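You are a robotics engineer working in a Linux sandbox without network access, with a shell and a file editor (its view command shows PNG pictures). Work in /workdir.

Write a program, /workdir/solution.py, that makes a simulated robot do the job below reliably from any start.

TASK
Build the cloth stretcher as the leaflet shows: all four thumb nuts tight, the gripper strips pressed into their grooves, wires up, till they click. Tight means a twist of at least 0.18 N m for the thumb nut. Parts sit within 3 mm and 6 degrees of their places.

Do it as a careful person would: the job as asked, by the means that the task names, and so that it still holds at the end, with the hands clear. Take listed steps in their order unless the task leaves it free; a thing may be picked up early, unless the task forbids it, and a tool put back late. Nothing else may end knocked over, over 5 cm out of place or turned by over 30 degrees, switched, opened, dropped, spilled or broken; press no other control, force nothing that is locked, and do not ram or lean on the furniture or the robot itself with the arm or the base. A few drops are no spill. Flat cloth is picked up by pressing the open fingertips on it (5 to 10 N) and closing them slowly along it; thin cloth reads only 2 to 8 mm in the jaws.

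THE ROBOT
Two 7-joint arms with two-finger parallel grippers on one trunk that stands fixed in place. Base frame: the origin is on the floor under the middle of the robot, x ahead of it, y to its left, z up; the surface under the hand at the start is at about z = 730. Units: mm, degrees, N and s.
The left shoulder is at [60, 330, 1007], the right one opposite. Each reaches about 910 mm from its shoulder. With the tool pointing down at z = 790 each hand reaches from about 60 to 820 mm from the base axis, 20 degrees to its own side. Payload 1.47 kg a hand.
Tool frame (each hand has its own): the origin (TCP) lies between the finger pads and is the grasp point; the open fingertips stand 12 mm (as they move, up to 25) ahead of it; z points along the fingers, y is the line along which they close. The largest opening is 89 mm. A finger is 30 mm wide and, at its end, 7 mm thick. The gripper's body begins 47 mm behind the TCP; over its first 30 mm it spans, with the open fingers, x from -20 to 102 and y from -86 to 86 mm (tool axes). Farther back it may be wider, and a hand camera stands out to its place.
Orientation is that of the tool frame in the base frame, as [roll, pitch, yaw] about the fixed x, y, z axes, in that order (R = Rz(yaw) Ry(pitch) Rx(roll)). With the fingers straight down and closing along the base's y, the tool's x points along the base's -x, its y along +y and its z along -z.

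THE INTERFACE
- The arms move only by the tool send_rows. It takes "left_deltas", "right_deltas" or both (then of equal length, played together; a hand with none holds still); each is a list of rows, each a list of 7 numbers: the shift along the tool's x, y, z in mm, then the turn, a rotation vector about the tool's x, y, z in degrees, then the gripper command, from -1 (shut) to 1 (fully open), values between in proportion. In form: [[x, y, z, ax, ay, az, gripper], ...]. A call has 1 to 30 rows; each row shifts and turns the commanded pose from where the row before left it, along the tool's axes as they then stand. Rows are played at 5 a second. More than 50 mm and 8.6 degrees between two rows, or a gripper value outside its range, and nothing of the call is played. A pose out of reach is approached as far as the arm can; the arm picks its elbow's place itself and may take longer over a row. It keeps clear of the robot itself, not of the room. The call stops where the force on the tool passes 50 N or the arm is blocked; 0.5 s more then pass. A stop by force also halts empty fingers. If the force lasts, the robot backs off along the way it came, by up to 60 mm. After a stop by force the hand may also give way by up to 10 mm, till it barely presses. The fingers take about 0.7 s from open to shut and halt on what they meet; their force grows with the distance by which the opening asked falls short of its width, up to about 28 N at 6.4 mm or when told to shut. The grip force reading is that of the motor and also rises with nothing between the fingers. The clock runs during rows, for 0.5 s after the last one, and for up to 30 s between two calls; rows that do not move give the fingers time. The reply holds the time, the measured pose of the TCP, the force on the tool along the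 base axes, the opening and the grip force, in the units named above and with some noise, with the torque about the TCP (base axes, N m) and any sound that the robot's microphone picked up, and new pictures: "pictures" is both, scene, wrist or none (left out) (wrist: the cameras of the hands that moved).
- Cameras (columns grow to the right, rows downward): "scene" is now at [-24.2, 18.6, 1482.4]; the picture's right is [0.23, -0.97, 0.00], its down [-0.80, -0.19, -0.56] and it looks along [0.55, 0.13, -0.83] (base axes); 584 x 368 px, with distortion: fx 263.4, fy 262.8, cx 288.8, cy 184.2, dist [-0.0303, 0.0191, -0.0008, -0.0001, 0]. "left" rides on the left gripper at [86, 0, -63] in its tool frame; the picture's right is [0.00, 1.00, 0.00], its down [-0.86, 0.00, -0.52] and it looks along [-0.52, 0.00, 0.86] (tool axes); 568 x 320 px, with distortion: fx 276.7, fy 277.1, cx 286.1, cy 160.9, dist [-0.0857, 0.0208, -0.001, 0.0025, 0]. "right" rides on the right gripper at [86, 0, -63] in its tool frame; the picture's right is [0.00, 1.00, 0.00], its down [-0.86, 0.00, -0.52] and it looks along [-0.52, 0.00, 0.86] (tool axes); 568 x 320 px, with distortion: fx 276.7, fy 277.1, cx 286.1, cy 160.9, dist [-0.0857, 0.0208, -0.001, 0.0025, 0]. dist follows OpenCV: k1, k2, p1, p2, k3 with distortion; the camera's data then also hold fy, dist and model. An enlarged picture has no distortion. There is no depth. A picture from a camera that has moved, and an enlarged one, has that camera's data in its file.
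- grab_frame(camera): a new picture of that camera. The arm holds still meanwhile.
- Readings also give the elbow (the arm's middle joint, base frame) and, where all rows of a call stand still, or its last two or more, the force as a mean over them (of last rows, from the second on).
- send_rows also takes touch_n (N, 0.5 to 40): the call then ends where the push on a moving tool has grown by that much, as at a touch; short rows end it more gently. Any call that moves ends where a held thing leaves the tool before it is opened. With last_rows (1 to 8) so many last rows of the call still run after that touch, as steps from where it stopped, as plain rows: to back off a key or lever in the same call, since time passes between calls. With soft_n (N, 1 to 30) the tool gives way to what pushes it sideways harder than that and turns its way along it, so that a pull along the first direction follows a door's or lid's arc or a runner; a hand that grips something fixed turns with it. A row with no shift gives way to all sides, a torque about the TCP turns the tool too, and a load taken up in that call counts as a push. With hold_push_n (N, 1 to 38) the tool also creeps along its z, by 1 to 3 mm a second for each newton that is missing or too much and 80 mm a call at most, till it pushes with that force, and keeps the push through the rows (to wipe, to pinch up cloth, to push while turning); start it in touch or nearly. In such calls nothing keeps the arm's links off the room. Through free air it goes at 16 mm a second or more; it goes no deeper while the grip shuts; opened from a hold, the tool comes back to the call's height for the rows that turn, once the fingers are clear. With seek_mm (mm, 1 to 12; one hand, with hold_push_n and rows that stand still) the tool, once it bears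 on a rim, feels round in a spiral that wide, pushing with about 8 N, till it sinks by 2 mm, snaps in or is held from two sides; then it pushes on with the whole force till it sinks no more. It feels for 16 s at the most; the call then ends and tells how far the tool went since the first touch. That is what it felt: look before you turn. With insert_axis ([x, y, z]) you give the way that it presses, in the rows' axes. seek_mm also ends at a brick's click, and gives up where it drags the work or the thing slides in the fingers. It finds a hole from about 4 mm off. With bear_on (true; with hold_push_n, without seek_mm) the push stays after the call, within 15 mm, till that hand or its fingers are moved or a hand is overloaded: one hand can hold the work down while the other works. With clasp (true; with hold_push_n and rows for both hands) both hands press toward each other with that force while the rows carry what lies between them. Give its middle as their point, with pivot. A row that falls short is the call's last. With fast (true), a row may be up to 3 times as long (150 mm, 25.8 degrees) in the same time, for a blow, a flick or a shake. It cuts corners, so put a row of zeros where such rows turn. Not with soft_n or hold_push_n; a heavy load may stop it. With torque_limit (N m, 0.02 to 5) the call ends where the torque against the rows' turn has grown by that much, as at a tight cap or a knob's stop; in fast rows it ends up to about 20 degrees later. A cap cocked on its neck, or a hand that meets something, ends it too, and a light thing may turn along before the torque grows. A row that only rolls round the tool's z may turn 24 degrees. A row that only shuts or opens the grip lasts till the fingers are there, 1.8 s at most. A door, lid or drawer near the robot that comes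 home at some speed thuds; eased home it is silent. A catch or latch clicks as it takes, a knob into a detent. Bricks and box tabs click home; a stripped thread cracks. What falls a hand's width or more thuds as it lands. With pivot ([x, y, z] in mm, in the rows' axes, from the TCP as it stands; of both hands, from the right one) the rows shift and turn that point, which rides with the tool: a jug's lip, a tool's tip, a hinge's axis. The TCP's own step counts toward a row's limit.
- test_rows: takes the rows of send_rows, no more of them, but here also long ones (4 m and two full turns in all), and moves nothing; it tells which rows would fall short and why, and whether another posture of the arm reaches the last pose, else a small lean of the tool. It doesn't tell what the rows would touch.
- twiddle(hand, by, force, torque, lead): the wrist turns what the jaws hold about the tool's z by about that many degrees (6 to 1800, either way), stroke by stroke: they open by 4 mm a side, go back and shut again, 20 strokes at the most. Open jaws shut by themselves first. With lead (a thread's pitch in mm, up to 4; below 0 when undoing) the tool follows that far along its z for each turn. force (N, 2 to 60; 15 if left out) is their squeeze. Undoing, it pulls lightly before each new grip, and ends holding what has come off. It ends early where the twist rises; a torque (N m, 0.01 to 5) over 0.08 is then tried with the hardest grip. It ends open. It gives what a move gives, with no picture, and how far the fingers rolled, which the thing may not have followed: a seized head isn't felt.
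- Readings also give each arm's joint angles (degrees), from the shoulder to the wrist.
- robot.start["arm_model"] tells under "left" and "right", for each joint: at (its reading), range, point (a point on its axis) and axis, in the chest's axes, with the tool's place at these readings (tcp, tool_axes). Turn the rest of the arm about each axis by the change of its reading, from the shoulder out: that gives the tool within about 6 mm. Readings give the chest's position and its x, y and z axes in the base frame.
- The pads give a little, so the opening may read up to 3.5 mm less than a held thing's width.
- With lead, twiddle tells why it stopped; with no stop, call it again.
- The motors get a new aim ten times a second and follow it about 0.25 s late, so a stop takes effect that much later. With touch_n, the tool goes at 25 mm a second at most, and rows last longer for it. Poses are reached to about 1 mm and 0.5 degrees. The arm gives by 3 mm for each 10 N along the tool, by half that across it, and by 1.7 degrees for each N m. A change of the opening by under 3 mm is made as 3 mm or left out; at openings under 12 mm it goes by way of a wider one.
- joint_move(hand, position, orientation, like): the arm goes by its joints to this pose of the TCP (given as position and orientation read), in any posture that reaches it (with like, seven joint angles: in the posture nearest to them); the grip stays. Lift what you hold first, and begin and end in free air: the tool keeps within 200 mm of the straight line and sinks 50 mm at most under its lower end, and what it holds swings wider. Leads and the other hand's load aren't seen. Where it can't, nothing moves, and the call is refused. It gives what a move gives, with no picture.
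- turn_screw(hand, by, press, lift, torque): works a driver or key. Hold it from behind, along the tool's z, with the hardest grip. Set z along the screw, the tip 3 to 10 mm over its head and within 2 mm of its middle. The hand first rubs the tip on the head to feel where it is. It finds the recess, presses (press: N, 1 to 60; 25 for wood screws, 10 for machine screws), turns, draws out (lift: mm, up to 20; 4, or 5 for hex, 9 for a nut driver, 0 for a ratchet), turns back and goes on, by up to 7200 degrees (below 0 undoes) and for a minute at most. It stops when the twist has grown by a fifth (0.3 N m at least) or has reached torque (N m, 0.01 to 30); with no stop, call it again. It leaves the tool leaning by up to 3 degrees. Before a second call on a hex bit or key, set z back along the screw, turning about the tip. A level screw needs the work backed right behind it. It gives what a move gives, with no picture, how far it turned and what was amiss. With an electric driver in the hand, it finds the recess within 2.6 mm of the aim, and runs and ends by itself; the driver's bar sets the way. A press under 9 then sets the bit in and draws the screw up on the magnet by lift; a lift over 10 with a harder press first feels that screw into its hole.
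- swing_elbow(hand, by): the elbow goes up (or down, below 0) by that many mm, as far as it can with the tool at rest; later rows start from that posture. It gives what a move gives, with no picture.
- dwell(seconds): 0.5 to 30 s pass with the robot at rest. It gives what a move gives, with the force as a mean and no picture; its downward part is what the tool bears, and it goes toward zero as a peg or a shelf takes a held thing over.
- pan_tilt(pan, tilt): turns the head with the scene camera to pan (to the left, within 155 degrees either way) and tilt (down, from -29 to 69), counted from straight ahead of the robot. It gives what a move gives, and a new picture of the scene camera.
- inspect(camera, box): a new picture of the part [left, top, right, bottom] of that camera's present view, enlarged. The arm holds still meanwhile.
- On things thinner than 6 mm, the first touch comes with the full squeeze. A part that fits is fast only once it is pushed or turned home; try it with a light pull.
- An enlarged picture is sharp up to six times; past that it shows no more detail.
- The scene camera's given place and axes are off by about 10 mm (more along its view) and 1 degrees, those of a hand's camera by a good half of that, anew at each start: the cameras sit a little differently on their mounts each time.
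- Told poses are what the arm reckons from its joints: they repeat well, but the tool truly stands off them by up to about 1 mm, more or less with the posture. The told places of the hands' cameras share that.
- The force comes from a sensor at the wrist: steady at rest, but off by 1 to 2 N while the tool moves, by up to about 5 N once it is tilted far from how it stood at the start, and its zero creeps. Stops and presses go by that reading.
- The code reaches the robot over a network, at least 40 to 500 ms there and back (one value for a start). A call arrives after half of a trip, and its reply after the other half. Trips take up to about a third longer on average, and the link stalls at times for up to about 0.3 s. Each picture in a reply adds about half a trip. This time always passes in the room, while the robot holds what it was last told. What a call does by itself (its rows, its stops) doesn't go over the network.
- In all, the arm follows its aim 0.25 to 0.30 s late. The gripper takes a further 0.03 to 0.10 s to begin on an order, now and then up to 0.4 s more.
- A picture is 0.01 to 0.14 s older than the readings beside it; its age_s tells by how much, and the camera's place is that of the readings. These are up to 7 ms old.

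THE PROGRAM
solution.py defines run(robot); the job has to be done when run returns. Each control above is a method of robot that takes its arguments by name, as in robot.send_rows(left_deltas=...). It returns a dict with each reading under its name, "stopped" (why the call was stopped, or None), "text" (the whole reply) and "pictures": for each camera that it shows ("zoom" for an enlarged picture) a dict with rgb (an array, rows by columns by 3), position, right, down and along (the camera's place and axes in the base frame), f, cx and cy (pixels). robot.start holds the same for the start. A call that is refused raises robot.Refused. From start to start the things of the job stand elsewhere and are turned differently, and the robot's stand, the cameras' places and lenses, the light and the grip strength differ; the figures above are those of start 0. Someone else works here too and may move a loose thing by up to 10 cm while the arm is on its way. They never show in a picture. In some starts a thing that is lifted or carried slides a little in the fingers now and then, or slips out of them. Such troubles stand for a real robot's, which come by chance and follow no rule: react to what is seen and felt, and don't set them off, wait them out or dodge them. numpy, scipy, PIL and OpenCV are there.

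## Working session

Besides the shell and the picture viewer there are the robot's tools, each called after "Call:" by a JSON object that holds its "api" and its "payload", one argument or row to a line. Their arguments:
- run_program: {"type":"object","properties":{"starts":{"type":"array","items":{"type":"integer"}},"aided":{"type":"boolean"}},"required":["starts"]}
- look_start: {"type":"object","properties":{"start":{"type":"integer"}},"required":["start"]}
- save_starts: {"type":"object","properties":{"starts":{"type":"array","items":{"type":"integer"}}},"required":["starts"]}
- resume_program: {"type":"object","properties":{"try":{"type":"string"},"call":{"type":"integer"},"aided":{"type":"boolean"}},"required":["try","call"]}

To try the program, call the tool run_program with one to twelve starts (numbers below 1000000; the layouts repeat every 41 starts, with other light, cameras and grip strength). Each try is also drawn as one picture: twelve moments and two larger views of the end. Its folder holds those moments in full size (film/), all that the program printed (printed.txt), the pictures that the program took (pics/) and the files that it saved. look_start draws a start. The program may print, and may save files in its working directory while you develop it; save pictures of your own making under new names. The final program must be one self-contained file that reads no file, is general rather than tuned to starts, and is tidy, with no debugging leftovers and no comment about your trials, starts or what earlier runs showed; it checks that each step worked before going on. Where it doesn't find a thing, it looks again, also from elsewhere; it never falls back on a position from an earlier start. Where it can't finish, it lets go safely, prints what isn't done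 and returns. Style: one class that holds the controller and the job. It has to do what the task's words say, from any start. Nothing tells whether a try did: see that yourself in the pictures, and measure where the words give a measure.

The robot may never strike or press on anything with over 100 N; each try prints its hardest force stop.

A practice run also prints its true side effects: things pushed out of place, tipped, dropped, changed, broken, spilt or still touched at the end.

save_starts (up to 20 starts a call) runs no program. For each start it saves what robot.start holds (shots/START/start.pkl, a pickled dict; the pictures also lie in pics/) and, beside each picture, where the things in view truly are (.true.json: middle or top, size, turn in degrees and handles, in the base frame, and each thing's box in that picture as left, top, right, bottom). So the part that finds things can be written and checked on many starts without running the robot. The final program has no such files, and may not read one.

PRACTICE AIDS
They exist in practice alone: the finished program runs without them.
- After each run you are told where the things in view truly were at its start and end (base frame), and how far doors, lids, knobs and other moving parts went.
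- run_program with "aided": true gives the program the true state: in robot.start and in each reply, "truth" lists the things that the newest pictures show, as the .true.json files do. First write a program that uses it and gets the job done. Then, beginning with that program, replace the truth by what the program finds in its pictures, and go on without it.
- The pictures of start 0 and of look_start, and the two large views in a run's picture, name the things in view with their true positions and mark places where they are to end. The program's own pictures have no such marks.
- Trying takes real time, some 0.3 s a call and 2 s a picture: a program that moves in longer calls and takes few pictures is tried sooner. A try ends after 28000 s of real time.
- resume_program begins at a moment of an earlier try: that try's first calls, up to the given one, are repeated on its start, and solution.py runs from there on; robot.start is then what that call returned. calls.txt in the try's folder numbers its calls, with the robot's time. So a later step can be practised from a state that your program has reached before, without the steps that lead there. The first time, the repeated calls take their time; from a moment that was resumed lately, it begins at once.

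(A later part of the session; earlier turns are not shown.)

View /workdir/v/a.png

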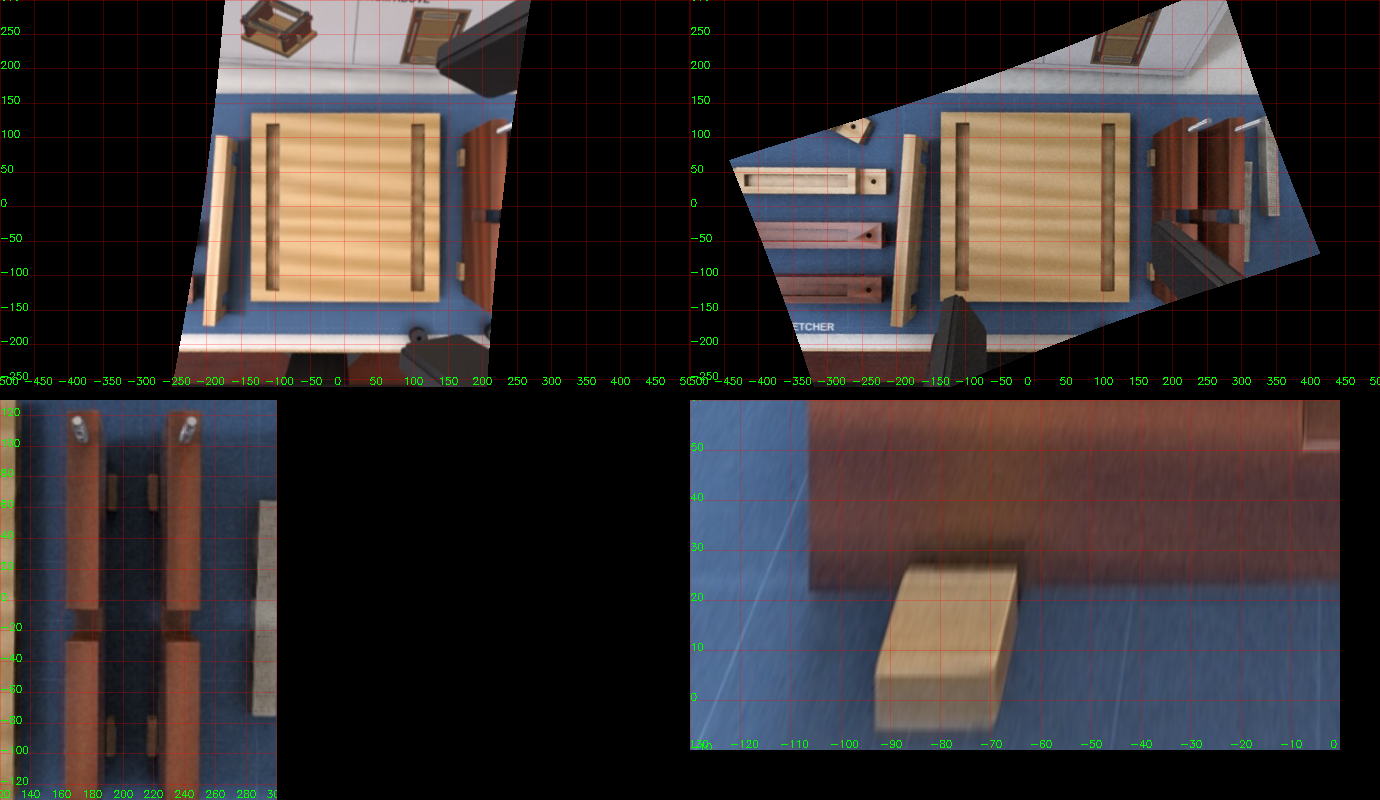

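```bash
cd /workdir; ls -la . src runs | head -100; wc -l src/*.py; cat src/00_head.py
```

```text
.:
total 144
drwxr-xr-x  9 agent agent  4096 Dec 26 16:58 .
drwxr-xr-x 22 root  root   4096 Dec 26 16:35 ..
drwxr-xr-x  2 agent agent  4096 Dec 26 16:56 __pycache__
-rw-r--r--  1 agent agent   120 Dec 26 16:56 build.py
-rw-r--r--  1 agent agent 32908 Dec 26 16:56 core.py
-rw-r--r--  1 agent agent  3618 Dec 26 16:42 dev.py
-rw-r--r--  1 agent agent  1114 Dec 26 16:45 g1.py
-rw-r--r--  1 agent agent  2205 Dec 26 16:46 g2.py
-rw-r--r--  1 agent agent  1695 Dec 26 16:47 g3.py
-rw-r--r--  1 agent agent  1027 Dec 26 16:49 g4.py
-rw-r--r--  1 agent agent  1066 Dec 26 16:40 kin0.py
-rw-r--r--  1 agent agent   457 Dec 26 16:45 mo1.pkl
-rw-r--r--  1 agent agent   457 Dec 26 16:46 mo2.pkl
-rw-r--r--  1 agent agent   631 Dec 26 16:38 mont.py
-rw-r--r--  1 agent agent   794 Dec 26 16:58 o1.py
-rw-r--r--  1 agent agent  1704 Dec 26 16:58 o2.py
drwxr-xr-x  2 agent agent  4096 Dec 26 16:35 pics
drwxr-xr-x 11 agent agent  4096 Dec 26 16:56 runs
drwxr-xr-x 22 agent agent  4096 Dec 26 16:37 shots
-rw-r--r--  1 agent agent   430 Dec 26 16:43 show.py
-rw-r--r--  1 agent agent   331 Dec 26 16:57 show2.py
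-rw-r--r--  1 agent agent  2102 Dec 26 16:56 solution.py
drwxr-xr-x  2 agent agent  4096 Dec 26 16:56 src
drwxr-xr-x  3 agent agent  4096 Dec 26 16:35 start0
-rw-r--r--  1 agent agent   243 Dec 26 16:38 truth.py
drwxr-xr-x  2 agent agent  4096 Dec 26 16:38 v
-rw-r--r--  1 agent agent  5288 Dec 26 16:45 vis0.py

runs:
total 44
drwxr-xr-x 11 agent agent 4096 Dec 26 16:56 .
drwxr-xr-x  9 agent agent 4096 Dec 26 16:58 ..
drwxr-xr-x  3 agent agent 4096 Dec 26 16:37 002_start1
drwxr-xr-x  4 agent agent 4096 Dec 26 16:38 003_start1
drwxr-xr-x  4 agent agent 4096 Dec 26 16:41 004_start1
drwxr-xr-x  4 agent agent 4096 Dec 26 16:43 005_start1
drwxr-xr-x  4 agent agent 4096 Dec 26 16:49 006_start1
drwxr-xr-x  4 agent agent 4096 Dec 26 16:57 007_start0
drwxr-xr-x  4 agent agent 4096 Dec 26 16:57 007_start11
drwxr-xr-x  4 agent agent 4096 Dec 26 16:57 007_start13
drwxr-xr-x  4 agent agent 4096 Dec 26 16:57 007_start8

src:
total 48
drwxr-xr-x 2 agent agent  4096 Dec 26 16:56 .
drwxr-xr-x 9 agent agent  4096 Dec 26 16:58 ..
-rw-r--r-- 1 agent agent 12740 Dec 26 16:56 00_head.py
-rw-r--r-- 1 agent agent  9895 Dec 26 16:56 10_class.py
-rw-r--r-- 1 agent agent 10273 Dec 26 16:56 20_see.py
  284 src/00_head.py
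  207 src/10_class.py
  165 src/20_see.py
  656 total
"""Builds the cloth stretcher: cheeks, brace, cross rails, side rails, thumb nuts, gripper strips.

Lengths are in mm, angles in degrees, poses are 4 x 4 matrices. A part's own frame has its origin in the
middle of its underside, x along its length and z up.
"""
import itertools
from types import SimpleNamespace as Record

import cv2
import numpy as np
from scipy.spatial.transform import Rotation

HANDS = ('left', 'right')
OTHER = {'left': 'right', 'right': 'left'}
SIDE = {'left': 1, 'right': -1}
UP = np.array([0., 0., 1.])


# ---------------------------------------------------------------- geometry

def shift(x=0., y=0., z=0.):
    pose = np.eye(4)
    pose[:3, 3] = x, y, z
    return pose


def turn(x=0., y=0., z=0.):
    pose = np.eye(4)
    pose[:3, :3] = cv2.Rodrigues(np.radians([x, y, z], dtype=float))[0]
    return pose


def frame(axes, origin):
    pose = np.eye(4)
    pose[:3, :3], pose[:3, 3] = axes, origin
    return pose


def inverse(pose):
    return frame(pose[:3, :3].T, -pose[:3, :3].T @ pose[:3, 3])


def apply(pose, points):
    return np.asarray(points, float) @ pose[:3, :3].T + pose[:3, 3]


def rotation_of(pose):
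    return np.degrees(Rotation.from_matrix(pose[:3, :3]).as_rotvec())


def heading(vector):
    return float(np.degrees(np.arctan2(vector[1], vector[0])))


def wrap(angle, period=360):
    return (angle + period / 2) % period - period / 2


def norm(vector):
    return float(np.linalg.norm(vector))


def unit(vector):
    return vector / np.maximum(np.linalg.norm(vector, axis=-1, keepdims=True), 1e-9)


def angle_between(a, b):
    return float(np.degrees(np.arccos(np.clip(unit(a) @ unit(b), -1, 1))))


def swing(a, b):
    """The smallest turn that takes direction a to direction b."""
    return turn(*unit(np.cross(a, b)) * angle_between(a, b))


def apart(a, b):
    """Distance and angle between two poses."""
    return norm(a[:3, 3] - b[:3, 3]), norm(rotation_of(inverse(a) @ b))


def nudged(pose, step):
    """The pose shifted and turned about its own origin, along its parent's axes."""
    return frame(turn(*step[3:])[:3, :3] @ pose[:3, :3], pose[:3, 3] + step[:3])


def blend(a, b, share):
    step = rotation_of(b @ inverse(a))
    return nudged(a, share * np.r_[b[:3, 3] - a[:3, 3], step])


def boxes(*spans):
    """Boxes from (x0, x1, y0, y1, z0, z1), as an array of lower and upper corners."""
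    return np.sort(np.array(spans, float).reshape(-1, 3, 2), axis=2).transpose(0, 2, 1)


def placed(*posed_boxes):
    """Middles, axes and half sizes of the boxes of several (pose, boxes) pairs."""
    return (np.concatenate([apply(pose, b.mean(1)) for pose, b in posed_boxes]),
            np.concatenate([np.broadcast_to(pose[:3, :3], (len(b), 3, 3)) for pose, b in posed_boxes]),
            np.concatenate([(b[:, 1] - b[:, 0]) / 2 for _, b in posed_boxes]))


def gap(first, second, far=60.):
    """The least separation between two sets of placed boxes; below 0 where they overlap."""
    (ca, ra, ha), (cb, rb, hb) = first, second
    ea, eb = (np.einsum('nij,nj->ni', abs(r), h) for r, h in ((ra, ha), (rb, hb)))
    i, j = np.nonzero((abs(ca[:, None] - cb) - ea[:, None] - eb).max(2) < far)
    if not len(i):
        return far
    a, b = ra[i].transpose(0, 2, 1), rb[j].transpose(0, 2, 1)
    axes = np.concatenate([a, b, unit(np.cross(a[:, :, None], b[:, None]).reshape(-1, 9, 3))], axis=1)
    span = (abs(axes @ ra[i]) @ ha[i, :, None] + abs(axes @ rb[j]) @ hb[j, :, None])[..., 0]
    free = abs(axes @ (cb[j] - ca[i])[..., None])[..., 0] - span
    return min(far, float(np.where(span > 1e-3, free, -1e3).max(1).min()))


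def hidden(points, eye, solids):
    """Which points lie behind one of the placed boxes, seen from the eye."""
    middle, axes, half = solids
    start = np.einsum('bi,bij->bj', eye - middle, axes)
    ray = (points - eye) @ axes
    ray = np.where(abs(ray) < 1e-6, 1e-6, ray)
    half = (half - .2)[:, None]
    low, high = (-half - start[:, None]) / ray, (half - start[:, None]) / ray
    enter, leave = np.minimum(low, high).max(2), np.maximum(low, high).min(2)
    return ((enter < leave) & (enter < 1) & (leave > 0)).any(0)


# ---------------------------------------------------------------- the kit and the gripper

def make_shape(size, colour, solid, rings=(), posts=(), round_body=False):
    """A part's model: boxes, rings (x, z, radius, facing, rim) and upright posts (x, z0, z1, radius)."""
    points, tangents, weights = [np.zeros((0, 3))], [np.zeros((0, 3))], [np.zeros(0)]
    for box, axis in itertools.product([] if round_body else solid, range(3)):
        u, v = (axis + 1) % 3, (axis + 2) % 3
        length = box[1, axis] - box[0, axis]
        count = int(np.clip(length / 2, 3, 10 + length / 9))
        for a, b in itertools.product(box[:, u], box[:, v]):
            line = np.zeros((count, 3))
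            line[:, axis], line[:, u], line[:, v] = box[0, axis] + length * (np.arange(count) + .5) / count, a, b
            filled = 0
            for du, dv in itertools.product((-.05, .05), repeat=2):
                probe = (line + du * np.eye(3)[u] + dv * np.eye(3)[v])[:, None]
                filled = filled + ((probe > solid[:, 0]) & (probe < solid[:, 1])).all(2).any(1)
            line = line[filled == 1]
            points.append(line)
            tangents.append(np.tile(np.eye(3)[axis], (len(line), 1)))
            weights.append(np.ones(len(line)))
    bulk = solid
    if posts and not round_body:
        bulk = np.concatenate([solid, boxes(*[(x - r, x + r, -r, r, z0, z1) for x, z0, z1, r in posts])])
    if round_body:
        bulk = boxes((-size[0] / 2, size[0] / 2, -size[1] / 2, size[1] / 2, 0, size[2]))
    return Record(size=np.array(size, float), colour=colour, solid=solid, bulk=bulk, rings=rings, posts=posts,
                  points=np.concatenate(points), tangents=np.concatenate(tangents), middle=np.array([0, 0, size[2] / 2]))


def rail_boxes(lap_low, lap_high):
    return boxes((-81.5, 81.5, -18, 18, 0, 13), (-81.5, 81.5, 8.5, 18, 13, 18), (-81.5, 81.5, -18, -8.5, 13, 18),
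                 *[(s * 70.6, s * 81.5, -8.5, 8.5, 13, 18) for s in (-1, 1)],
                 *[(s * 81.5, s * 118, -18, 18, lap_low, lap_high) for s in (-1, 1)])


def holes(low, high):
    return [(x, z, 3.45, facing, False) for x in (-100, 100) for z, facing in ((low, -1), (high, 1))]


SHAPES = {
    'base': make_shape((260, 260, 18), 'pale', boxes(
        (-130, 130, -130, 130, 0, 8), (-130, 130, -90.5, 90.5, 8, 18),
        *[(-130, 130, s * 109.5, s * 130, 8, 18) for s in (-1, 1)],
        *[(s * 115.5, s * 130, t * 90.5, t * 109.5, 8, 18) for s in (-1, 1) for t in (-1, 1)])),
    'cheek': make_shape((230, 18, 70), 'brown', boxes(
        (-115, 115, -9, 9, 0, 28), *[(s * 8.5, s * 115, -9, 9, 28, 70) for s in (-1, 1)]),
        rings=[(x, 100, 2.3, 1, False) for x in (-100, 100)], posts=[(x, 70, 100, 3) for x in (-100, 100)]),
    'brace': make_shape((250, 16, 36), 'pale', boxes(
        (-125, 125, -8, 8, 18, 36), (-90.5, 90.5, -8, 8, 0, 18), *[(s * 109.5, s * 125, -8, 8, 0, 18) for s in (-1, 1)])),
    'cross rail': make_shape((236, 36, 18), 'pale', rail_boxes(0, 9), rings=holes(0, 9)),
    'side rail': make_shape((236, 36, 18), 'brown', rail_boxes(9, 18), rings=holes(9, 18)),
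    'nut': make_shape((26, 26, 14), 'black', boxes((-8, 8, -8, 8, 1.5, 12.5), (-11, 11, -4, 4, 1.5, 12.5), (-4, 4, -11, 11, 1.5, 12.5)),
                      rings=[(0, 14, 12.3, 1, True), (0, 0, 12.3, -1, True), (0, 13.2, 3.3, 1, False), (0, .8, 3.3, -1, False)],
                      posts=[(0, 0, 14, 12.8)], round_body=True),
    'strip': make_shape((140, 16, 13), 'grey', boxes((-70, 70, -8, 8, 0, 13))),
}

# The leaflet's steps: each kind of part with its places in the base's frame, whose x runs along the slots.
PLACES = {
    'cheek': [shift(0, y, 8) for y in (100, -100)],
    'brace': [shift(0, 0, 18) @ turn(z=90)],
    'cross rail': [shift(x, 0, 78) @ turn(z=90) for x in (100, -100)],
    'side rail': [shift(0, y, 78) for y in (100, -100)],
    'nut': [shift(x, y, 96) for x in (100, -100) for y in (100, -100)],
    'strip': [shift(x, 0, 91) @ turn(z=90) for x in (100, -100)] + [shift(0, y, 91) for y in (100, -100)],
}

OPEN = 89.
WRIST_BACK, WRIST_OUT = 247., 76.
UPPER_ARM, FOREARM = 297.7, 351.2
FINGERS_DOWN = turn(x=180)


def fingertip(width):
    """How far the fingertips stand ahead of the TCP at this opening."""
    return float(np.sqrt(54.7 ** 2 - (width / 2 - 9) ** 2)) - 29.8


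def gripper_boxes(width):
    """Two boxes for the fingers' ends, then the rest of the hand with its camera and the wrist."""
    inner, tip = width / 2, fingertip(width)
    spans = [(-16, 16, s * inner, s * (inner + 7), tip - 42, tip) for s in (-1, 1)]
    for s in (-1, 1):
        spans += [(-10, 10, s * inner, s * (inner + 14), tip - 42, tip - 8),
                  (-15, 15, s * min(inner, 14), s * (inner + 20), -47, tip - 34),
                  (-8, 8, s * 20, s * (55 + .36 * width), -88, tip - 52)]
    return boxes(*spans, (-28, 28, -53, 53, -90, -46), (-40, 40, -53, 53, -160, -90), (-58, -30, -18, 18, -120, -80),
                 (30, 114, -22, 22, -125, -58), (-60, 60, -60, 60, -300, -160))


def outline(shape, eye):
    """Points and tangents of the edges that may show from the eye, in the part's frame."""
    points, tangents = [shape.points], [shape.tangents]
    for x, z, radius, facing, rim in shape.rings:
        angles = np.linspace(0, 2 * np.pi, 40 if rim else 14, endpoint=False)
        out = np.c_[np.cos(angles), np.sin(angles), 0 * angles]
        ring = radius * out + (x, 0, z)
        seen = ((eye[2] - z) * facing > 0) | (rim & (((eye - ring) * out).sum(1) > 0))
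        points.append(ring[seen])
        tangents.append(np.cross(UP, out)[seen])
    for x, low, high, radius in shape.posts:
        sight = eye - (x, 0, (low + high) / 2)
        if norm(sight[:2]) > max(1.5 * radius, .2 * abs(sight[2])):
            out = unit(sight * (1, 1, 0))
            back = radius / norm(sight[:2])
            for s in (-1, 1):
                side = back * out + s * np.sqrt(1 - back ** 2) * np.cross(UP, out)
                points.append(radius * side + (x, 0, 0) + np.linspace(low + 2, high - 2, int((high - low) / 2.5))[:, None] * UP)
                tangents.append(np.tile(UP, (len(points[-1]), 1)))
    return np.concatenate(points), np.concatenate(tangents)


# ---------------------------------------------------------------- pictures

def told_camera(picture):
    u, _, v = np.linalg.svd(np.array([picture['right'], picture['down'], picture['along']], float).T)
    return frame(u @ v, picture['position'])


def project(picture, points):
    """Pixels of points given in the camera's frame; those behind or far beside it land far outside."""
    x, y = np.clip(points[..., :2] / np.maximum(points[..., 2:], 1e-3), -2, 2).reshape(-1, 2).T
    if 'dist' in picture:
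        k1, k2, p1, p2, k3 = picture['dist']
        r2 = x * x + y * y
        radial = 1 + r2 * (k1 + r2 * (k2 + r2 * k3))
        x, y = x * radial + 2 * p1 * x * y + p2 * (r2 + 2 * x * x), y * radial + p1 * (r2 + 2 * y * y) + 2 * p2 * x * y
    pixels = np.c_[x * picture['f'] + picture['cx'], y * picture.get('fy', picture['f']) + picture['cy']]
    return np.where(points[..., 2:] > 5, pixels.reshape(points.shape[:-1] + (2,)), -1e4)


def within(picture, pixels, margin=3):
    height, width = picture['rgb'].shape[:2]
    return ((pixels > margin - .5) & (pixels < (width - .5 - margin, height - .5 - margin))).all(-1)


def sample(image, pixels):
    return cv2.remap(image, pixels.astype(np.float32), None, cv2.INTER_LINEAR, borderMode=cv2.BORDER_REPLICATE)


def edges_near(view, pixels, normals, reach):
    """Offsets and strengths of the colour edges along each normal, within reach pixels."""
    level = int(np.clip(np.ceil(np.log2(reach / 9)), 0, 4))
    if level not in view.blurred:
        view.blurred[level] = cv2.GaussianBlur(view.picture['rgb'].astype(np.float32), (0, 0), .8 * 1.6 ** level)
    step = .6 * 1.7 ** level
    offsets = step * np.arange(-int(reach / step) - 2, int(reach / step) + 3)
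    line = pixels[:, None] + offsets[:, None] * normals[:, None]
    aside = (normals[:, ::-1] * (1, -1))[:, None] * 1.2 * 1.5 ** level
    profile = sum(sample(view.blurred[level], line + k * aside) for k in (-1, 0, 1)) / 3
    slope = np.linalg.norm(profile[:, 2:] - profile[:, :-2], axis=2) / (np.linalg.norm(profile[:, 1:-1], axis=2) + 70)
    before, middle, after = slope[:, :-2], slope[:, 1:-1], slope[:, 2:]
    peak = (middle >= before) & (middle > after)
    fine = .5 * (before - after) / np.minimum(before - 2 * middle + after, -1e-9)
    return offsets[2:-2] + step * np.where(peak, fine, 0), np.where(peak, middle, 0)
```

```bash
cd /workdir; cat src/10_class.py
```

```text
class Trouble(Exception):
    """A step did not work out; the job looks again and retries."""


class StretcherJob:

    def __init__(self, robot):
        self.robot = robot
        self.reading = dict(robot.start)
        self.shoulder = {hand: np.array(robot.start['chest position']) + np.array(robot.start['arm_model'][hand]['point'][1])
                         for hand in HANDS}
        self.grip = {hand: 1. for hand in HANDS}
        self.held = {hand: None for hand in HANDS}
        self.told_mount = {}
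        self.mount = {camera: Record(pose=np.eye(4), kind='mount') for camera in (*HANDS, 'scene')}
        self.base = None
        self.parts = []
        self.fixtures = []
        self.table = 730.

    # ------------------------------------------------------------ readings and rows

    def call(self, control, **arguments):
        try:
            reply = getattr(self.robot, control)(**arguments)
        except self.robot.Refused as refusal:
            raise Trouble(f'{control} was refused: {refusal}')
        self.reading.update(reply)
        return reply

    def tool(self, hand):
        axes = Rotation.from_euler('xyz', self.reading[hand + '_orientation'], degrees=True).as_matrix()
        return frame(axes, self.reading[hand + '_position'])

    def width(self, hand):
        return self.reading[hand + '_grip_width']

    def force(self, hand):
        return np.array(self.reading[hand + '_ft_force'])

    def still(self, hand, count=1):
        return [[0.] * 6 + [self.grip[hand]]] * count

    def rows(self, hand, path, pace, ease=True):
        """Rows along a list of poses, with at most pace (mm, degrees) in each."""
        marks = np.r_[0, np.cumsum([max(np.divide(apart(a, b), pace)) + 1e-9 for a, b in zip(path, path[1:])])]
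        count = int(np.ceil(marks[-1] + (1 if ease and marks[-1] > .5 else 0)))
        steps = np.ones(count)
        if ease and count > 2:
            steps[[0, -1]] = .5
        rows, last = [], path[0]
        for mark in np.cumsum(steps) / steps.sum() * marks[-1]:
            k = min(np.searchsorted(marks, mark), len(path) - 1)
            pose = blend(path[k - 1], path[k], (mark - marks[k - 1]) / (marks[k] - marks[k - 1]))
            step = inverse(last) @ pose
            rows.append([*step[:3, 3].tolist(), *rotation_of(step).tolist(), self.grip[hand]])
            last = pose
        return rows

    def send(self, hand, rows, **options):
        for first in range(0, len(rows), 30):
            reply = self.call('send_rows', **{hand + '_deltas': rows[first:first + 30]}, **options)
            if reply['stopped']:
                break
        return reply

    def line(self, hand, goal, pace=(25, 6), start=None, **options):
        """A straight move; returns the reply."""
        path = [self.tool(hand) if start is None else start, goal]
        return self.send(hand, self.rows(hand, path, pace) + self.still(hand), **options)

    def set_jaws(self, hand, width):
        self.grip[hand] = float(np.clip(2 * width / OPEN - 1, -1, 1))
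        return self.send(hand, self.still(hand))

    # ------------------------------------------------------------ reach and clearance

    def polar(self, hand, pose):
        """Radius and bearing from the shoulder, height, lean (two numbers) and the wrist's twist."""
        out = pose[:3, 3] - self.shoulder[hand]
        local = turn(z=-heading(out)) @ pose
        lean = swing(-UP, local[:3, 2])
        return np.r_[norm(out[:2]), heading(out), pose[2, 3], rotation_of(lean)[:2], heading((inverse(lean) @ local)[:3, 0])]

    def from_polar(self, hand, polar):
        radius, bearing, height, lean_x, lean_y, twist = polar
        return (shift(*self.shoulder[hand][:2], height) @ turn(z=bearing) @ shift(radius)
                @ turn(lean_x, lean_y) @ turn(z=twist) @ FINGERS_DOWN)

    def extension(self, hand, pose):
        """The distance from the shoulder to the wrist."""
        along = pose[:3, 2]
        out = pose[:3, 3] - WRIST_BACK * along - self.shoulder[hand]
        bent = unit(out * (1, 1, 0)) + .5 * UP
        return norm(out - WRIST_OUT * unit(bent - along * (bent @ along)))

    def strain(self, hand, pose, twist_limit=150):
        """0 for an easy pose, rising to 1 at the limits of the arm, infinite beyond."""
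        extension, twist = self.extension(hand, pose), abs(self.polar(hand, pose)[5])
        shares = (extension - 590) / 52, (215 - extension) / 65, (twist - twist_limit + 40) / 40
        return np.inf if max(shares) > 1 else sum(max(share, 0) ** 2 for share in shares)

    def pose_of(self, part, tools=None):
        """Where a part is in the robot's frame; it may be loose, in a hand or on the base."""
        if part.carrier in HANDS:
            return (tools[part.carrier] if tools else self.tool(part.carrier)) @ part.pose
        return self.base.pose @ part.pose if part.carrier == 'base' else part.pose

    def obstacles(self, without=(), ground=True):
        things = [(self.pose_of(part), part.shape.bulk) for part in self.parts
                  if part.carrier not in HANDS and not any(part is other for other in without)]
        floor = boxes((-2000, 2000, -2000, 2000, self.table - 100, self.table if ground else self.table - 50))
        return placed((np.eye(4), floor), *things, *[(f.pose, f.boxes) for f in self.fixtures if ground or not f.ground])

    def clearance(self, hand, pose, obstacles, width=None):
        """How far the hand and its load keep from the obstacles."""
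        load = self.held[hand]
        hand_boxes = [(pose, gripper_boxes(self.width(hand) if width is None else width))]
        return gap(placed(*hand_boxes, *([(pose @ load.pose, load.shape.bulk)] if load else [])), obstacles)

    # ------------------------------------------------------------ travel

    def within_reach(self, hand, polar):
        """The polar pose drawn in or pushed out till the arm reaches it."""
        polar = polar.copy()
        for _ in range(60):
            extension = self.extension(hand, self.from_polar(hand, polar))
            if 160 < extension < 640:
                break
            polar[0] += -3 if extension > 400 else 3
        return polar

    def route(self, hand, start, goal):
        """Legs of a free path: straight over if possible, else up, across and down."""
        obstacles = self.obstacles()
        a, b = self.polar(hand, start), self.polar(hand, goal)
        ends = [self.clearance(hand, pose, obstacles) for pose in (start, goal)]
        best = None
        for height in (None, *np.arange(max(a[2], b[2]), self.table + 420, 25)):
            corners = [a, b] if height is None else [a, np.r_[a[:2], height, a[3:]], np.r_[b[:2], height, b[3:]], b]
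            legs = []
            for p, q in zip(corners, corners[1:]):
                count = int(np.ceil(max(np.abs(q - p) / (15, 1.5, 15, 4, 4, 6))))
                if count:
                    legs.append([self.from_polar(hand, self.within_reach(hand, p + (q - p) * k / count)) for k in range(count + 1)])
            if not legs:
                return [[start, goal]]
            legs[0][0], legs[-1][-1] = start, goal
            worst = 0
            for pose in itertools.chain(*legs):
                wanted = min(22, *[end - 2 + .15 * norm(pose[:3, 3] - p[:3, 3]) for end, p in zip(ends, (start, goal))])
                worst = max(worst, wanted - self.clearance(hand, pose, obstacles))
            if worst <= 0:
                return legs
            if best is None or worst < best[0] - 1:
                best = worst, legs
        if best[0] > 14:
            raise Trouble('no free way for the arm')
        return best[1]

    def travel(self, hand, goal):
        """Takes the hand to a pose through free air."""
        for attempt in range(3):
            if attempt == 2 or self.elbow_sag(hand) > 90:
                self.raise_elbow(hand)
            pace = (45, 14) if self.held[hand] else (65, 20)
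            rows = [row for leg in self.route(hand, self.tool(hand), goal) for row in self.rows(hand, leg, pace)]
            reply = self.send(hand, rows + self.still(hand), fast=True)
            self.check_load(hand)
            distance, angle = apart(self.tool(hand), goal)
            if distance < 2 and angle < .7:
                return
            if reply['stopped'] and 'force' in reply['stopped']:
                raise Trouble(f'the {hand} hand met something on its way')
        raise Trouble(f'the {hand} hand does not reach its goal')

    def check_load(self, hand):
        pass

    def elbow_sag(self, hand):
        """How far the elbow hangs below its highest place for the present pose."""
        pose = self.tool(hand)
        out = unit(pose[:3, 3] - WRIST_BACK * pose[:3, 2] - self.shoulder[hand])
        elbow = np.array(self.reading[hand + '_elbow']) - self.shoulder[hand]
        across = elbow - out * (elbow @ out)
        return norm(across) * np.sqrt(1 - out[2] ** 2) - across[2]

    def raise_elbow(self, hand):
        self.call('swing_elbow', hand=hand, by=float(max(30, self.elbow_sag(hand))))

    def rest_pose(self, hand):
        return self.from_polar(hand, (330, 32 * SIDE[hand], self.table + 290, 0, 0, 0))

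    def park(self, hand):
        if apart(self.tool(hand), self.rest_pose(hand))[0] > 10:
            self.travel(hand, self.rest_pose(hand))

    def unwind(self, hand):
        """Brings the arm from any posture to its rest, elbow up and wrist in mid-range."""
        rest = self.rest_pose(hand)
        high = shift(z=max(0, self.table + 290 - self.tool(hand)[2, 3])) @ self.tool(hand)
        self.line(hand, high, (45, 8))
        self.call('joint_move', hand=hand, position=rest[:3, 3].tolist(), like=[-32, -15, 0, 125, 0, 70, 0],
                  orientation=Rotation.from_matrix(rest[:3, :3]).as_euler('xyz', degrees=True).tolist())
        self.send(hand, self.still(hand))
```

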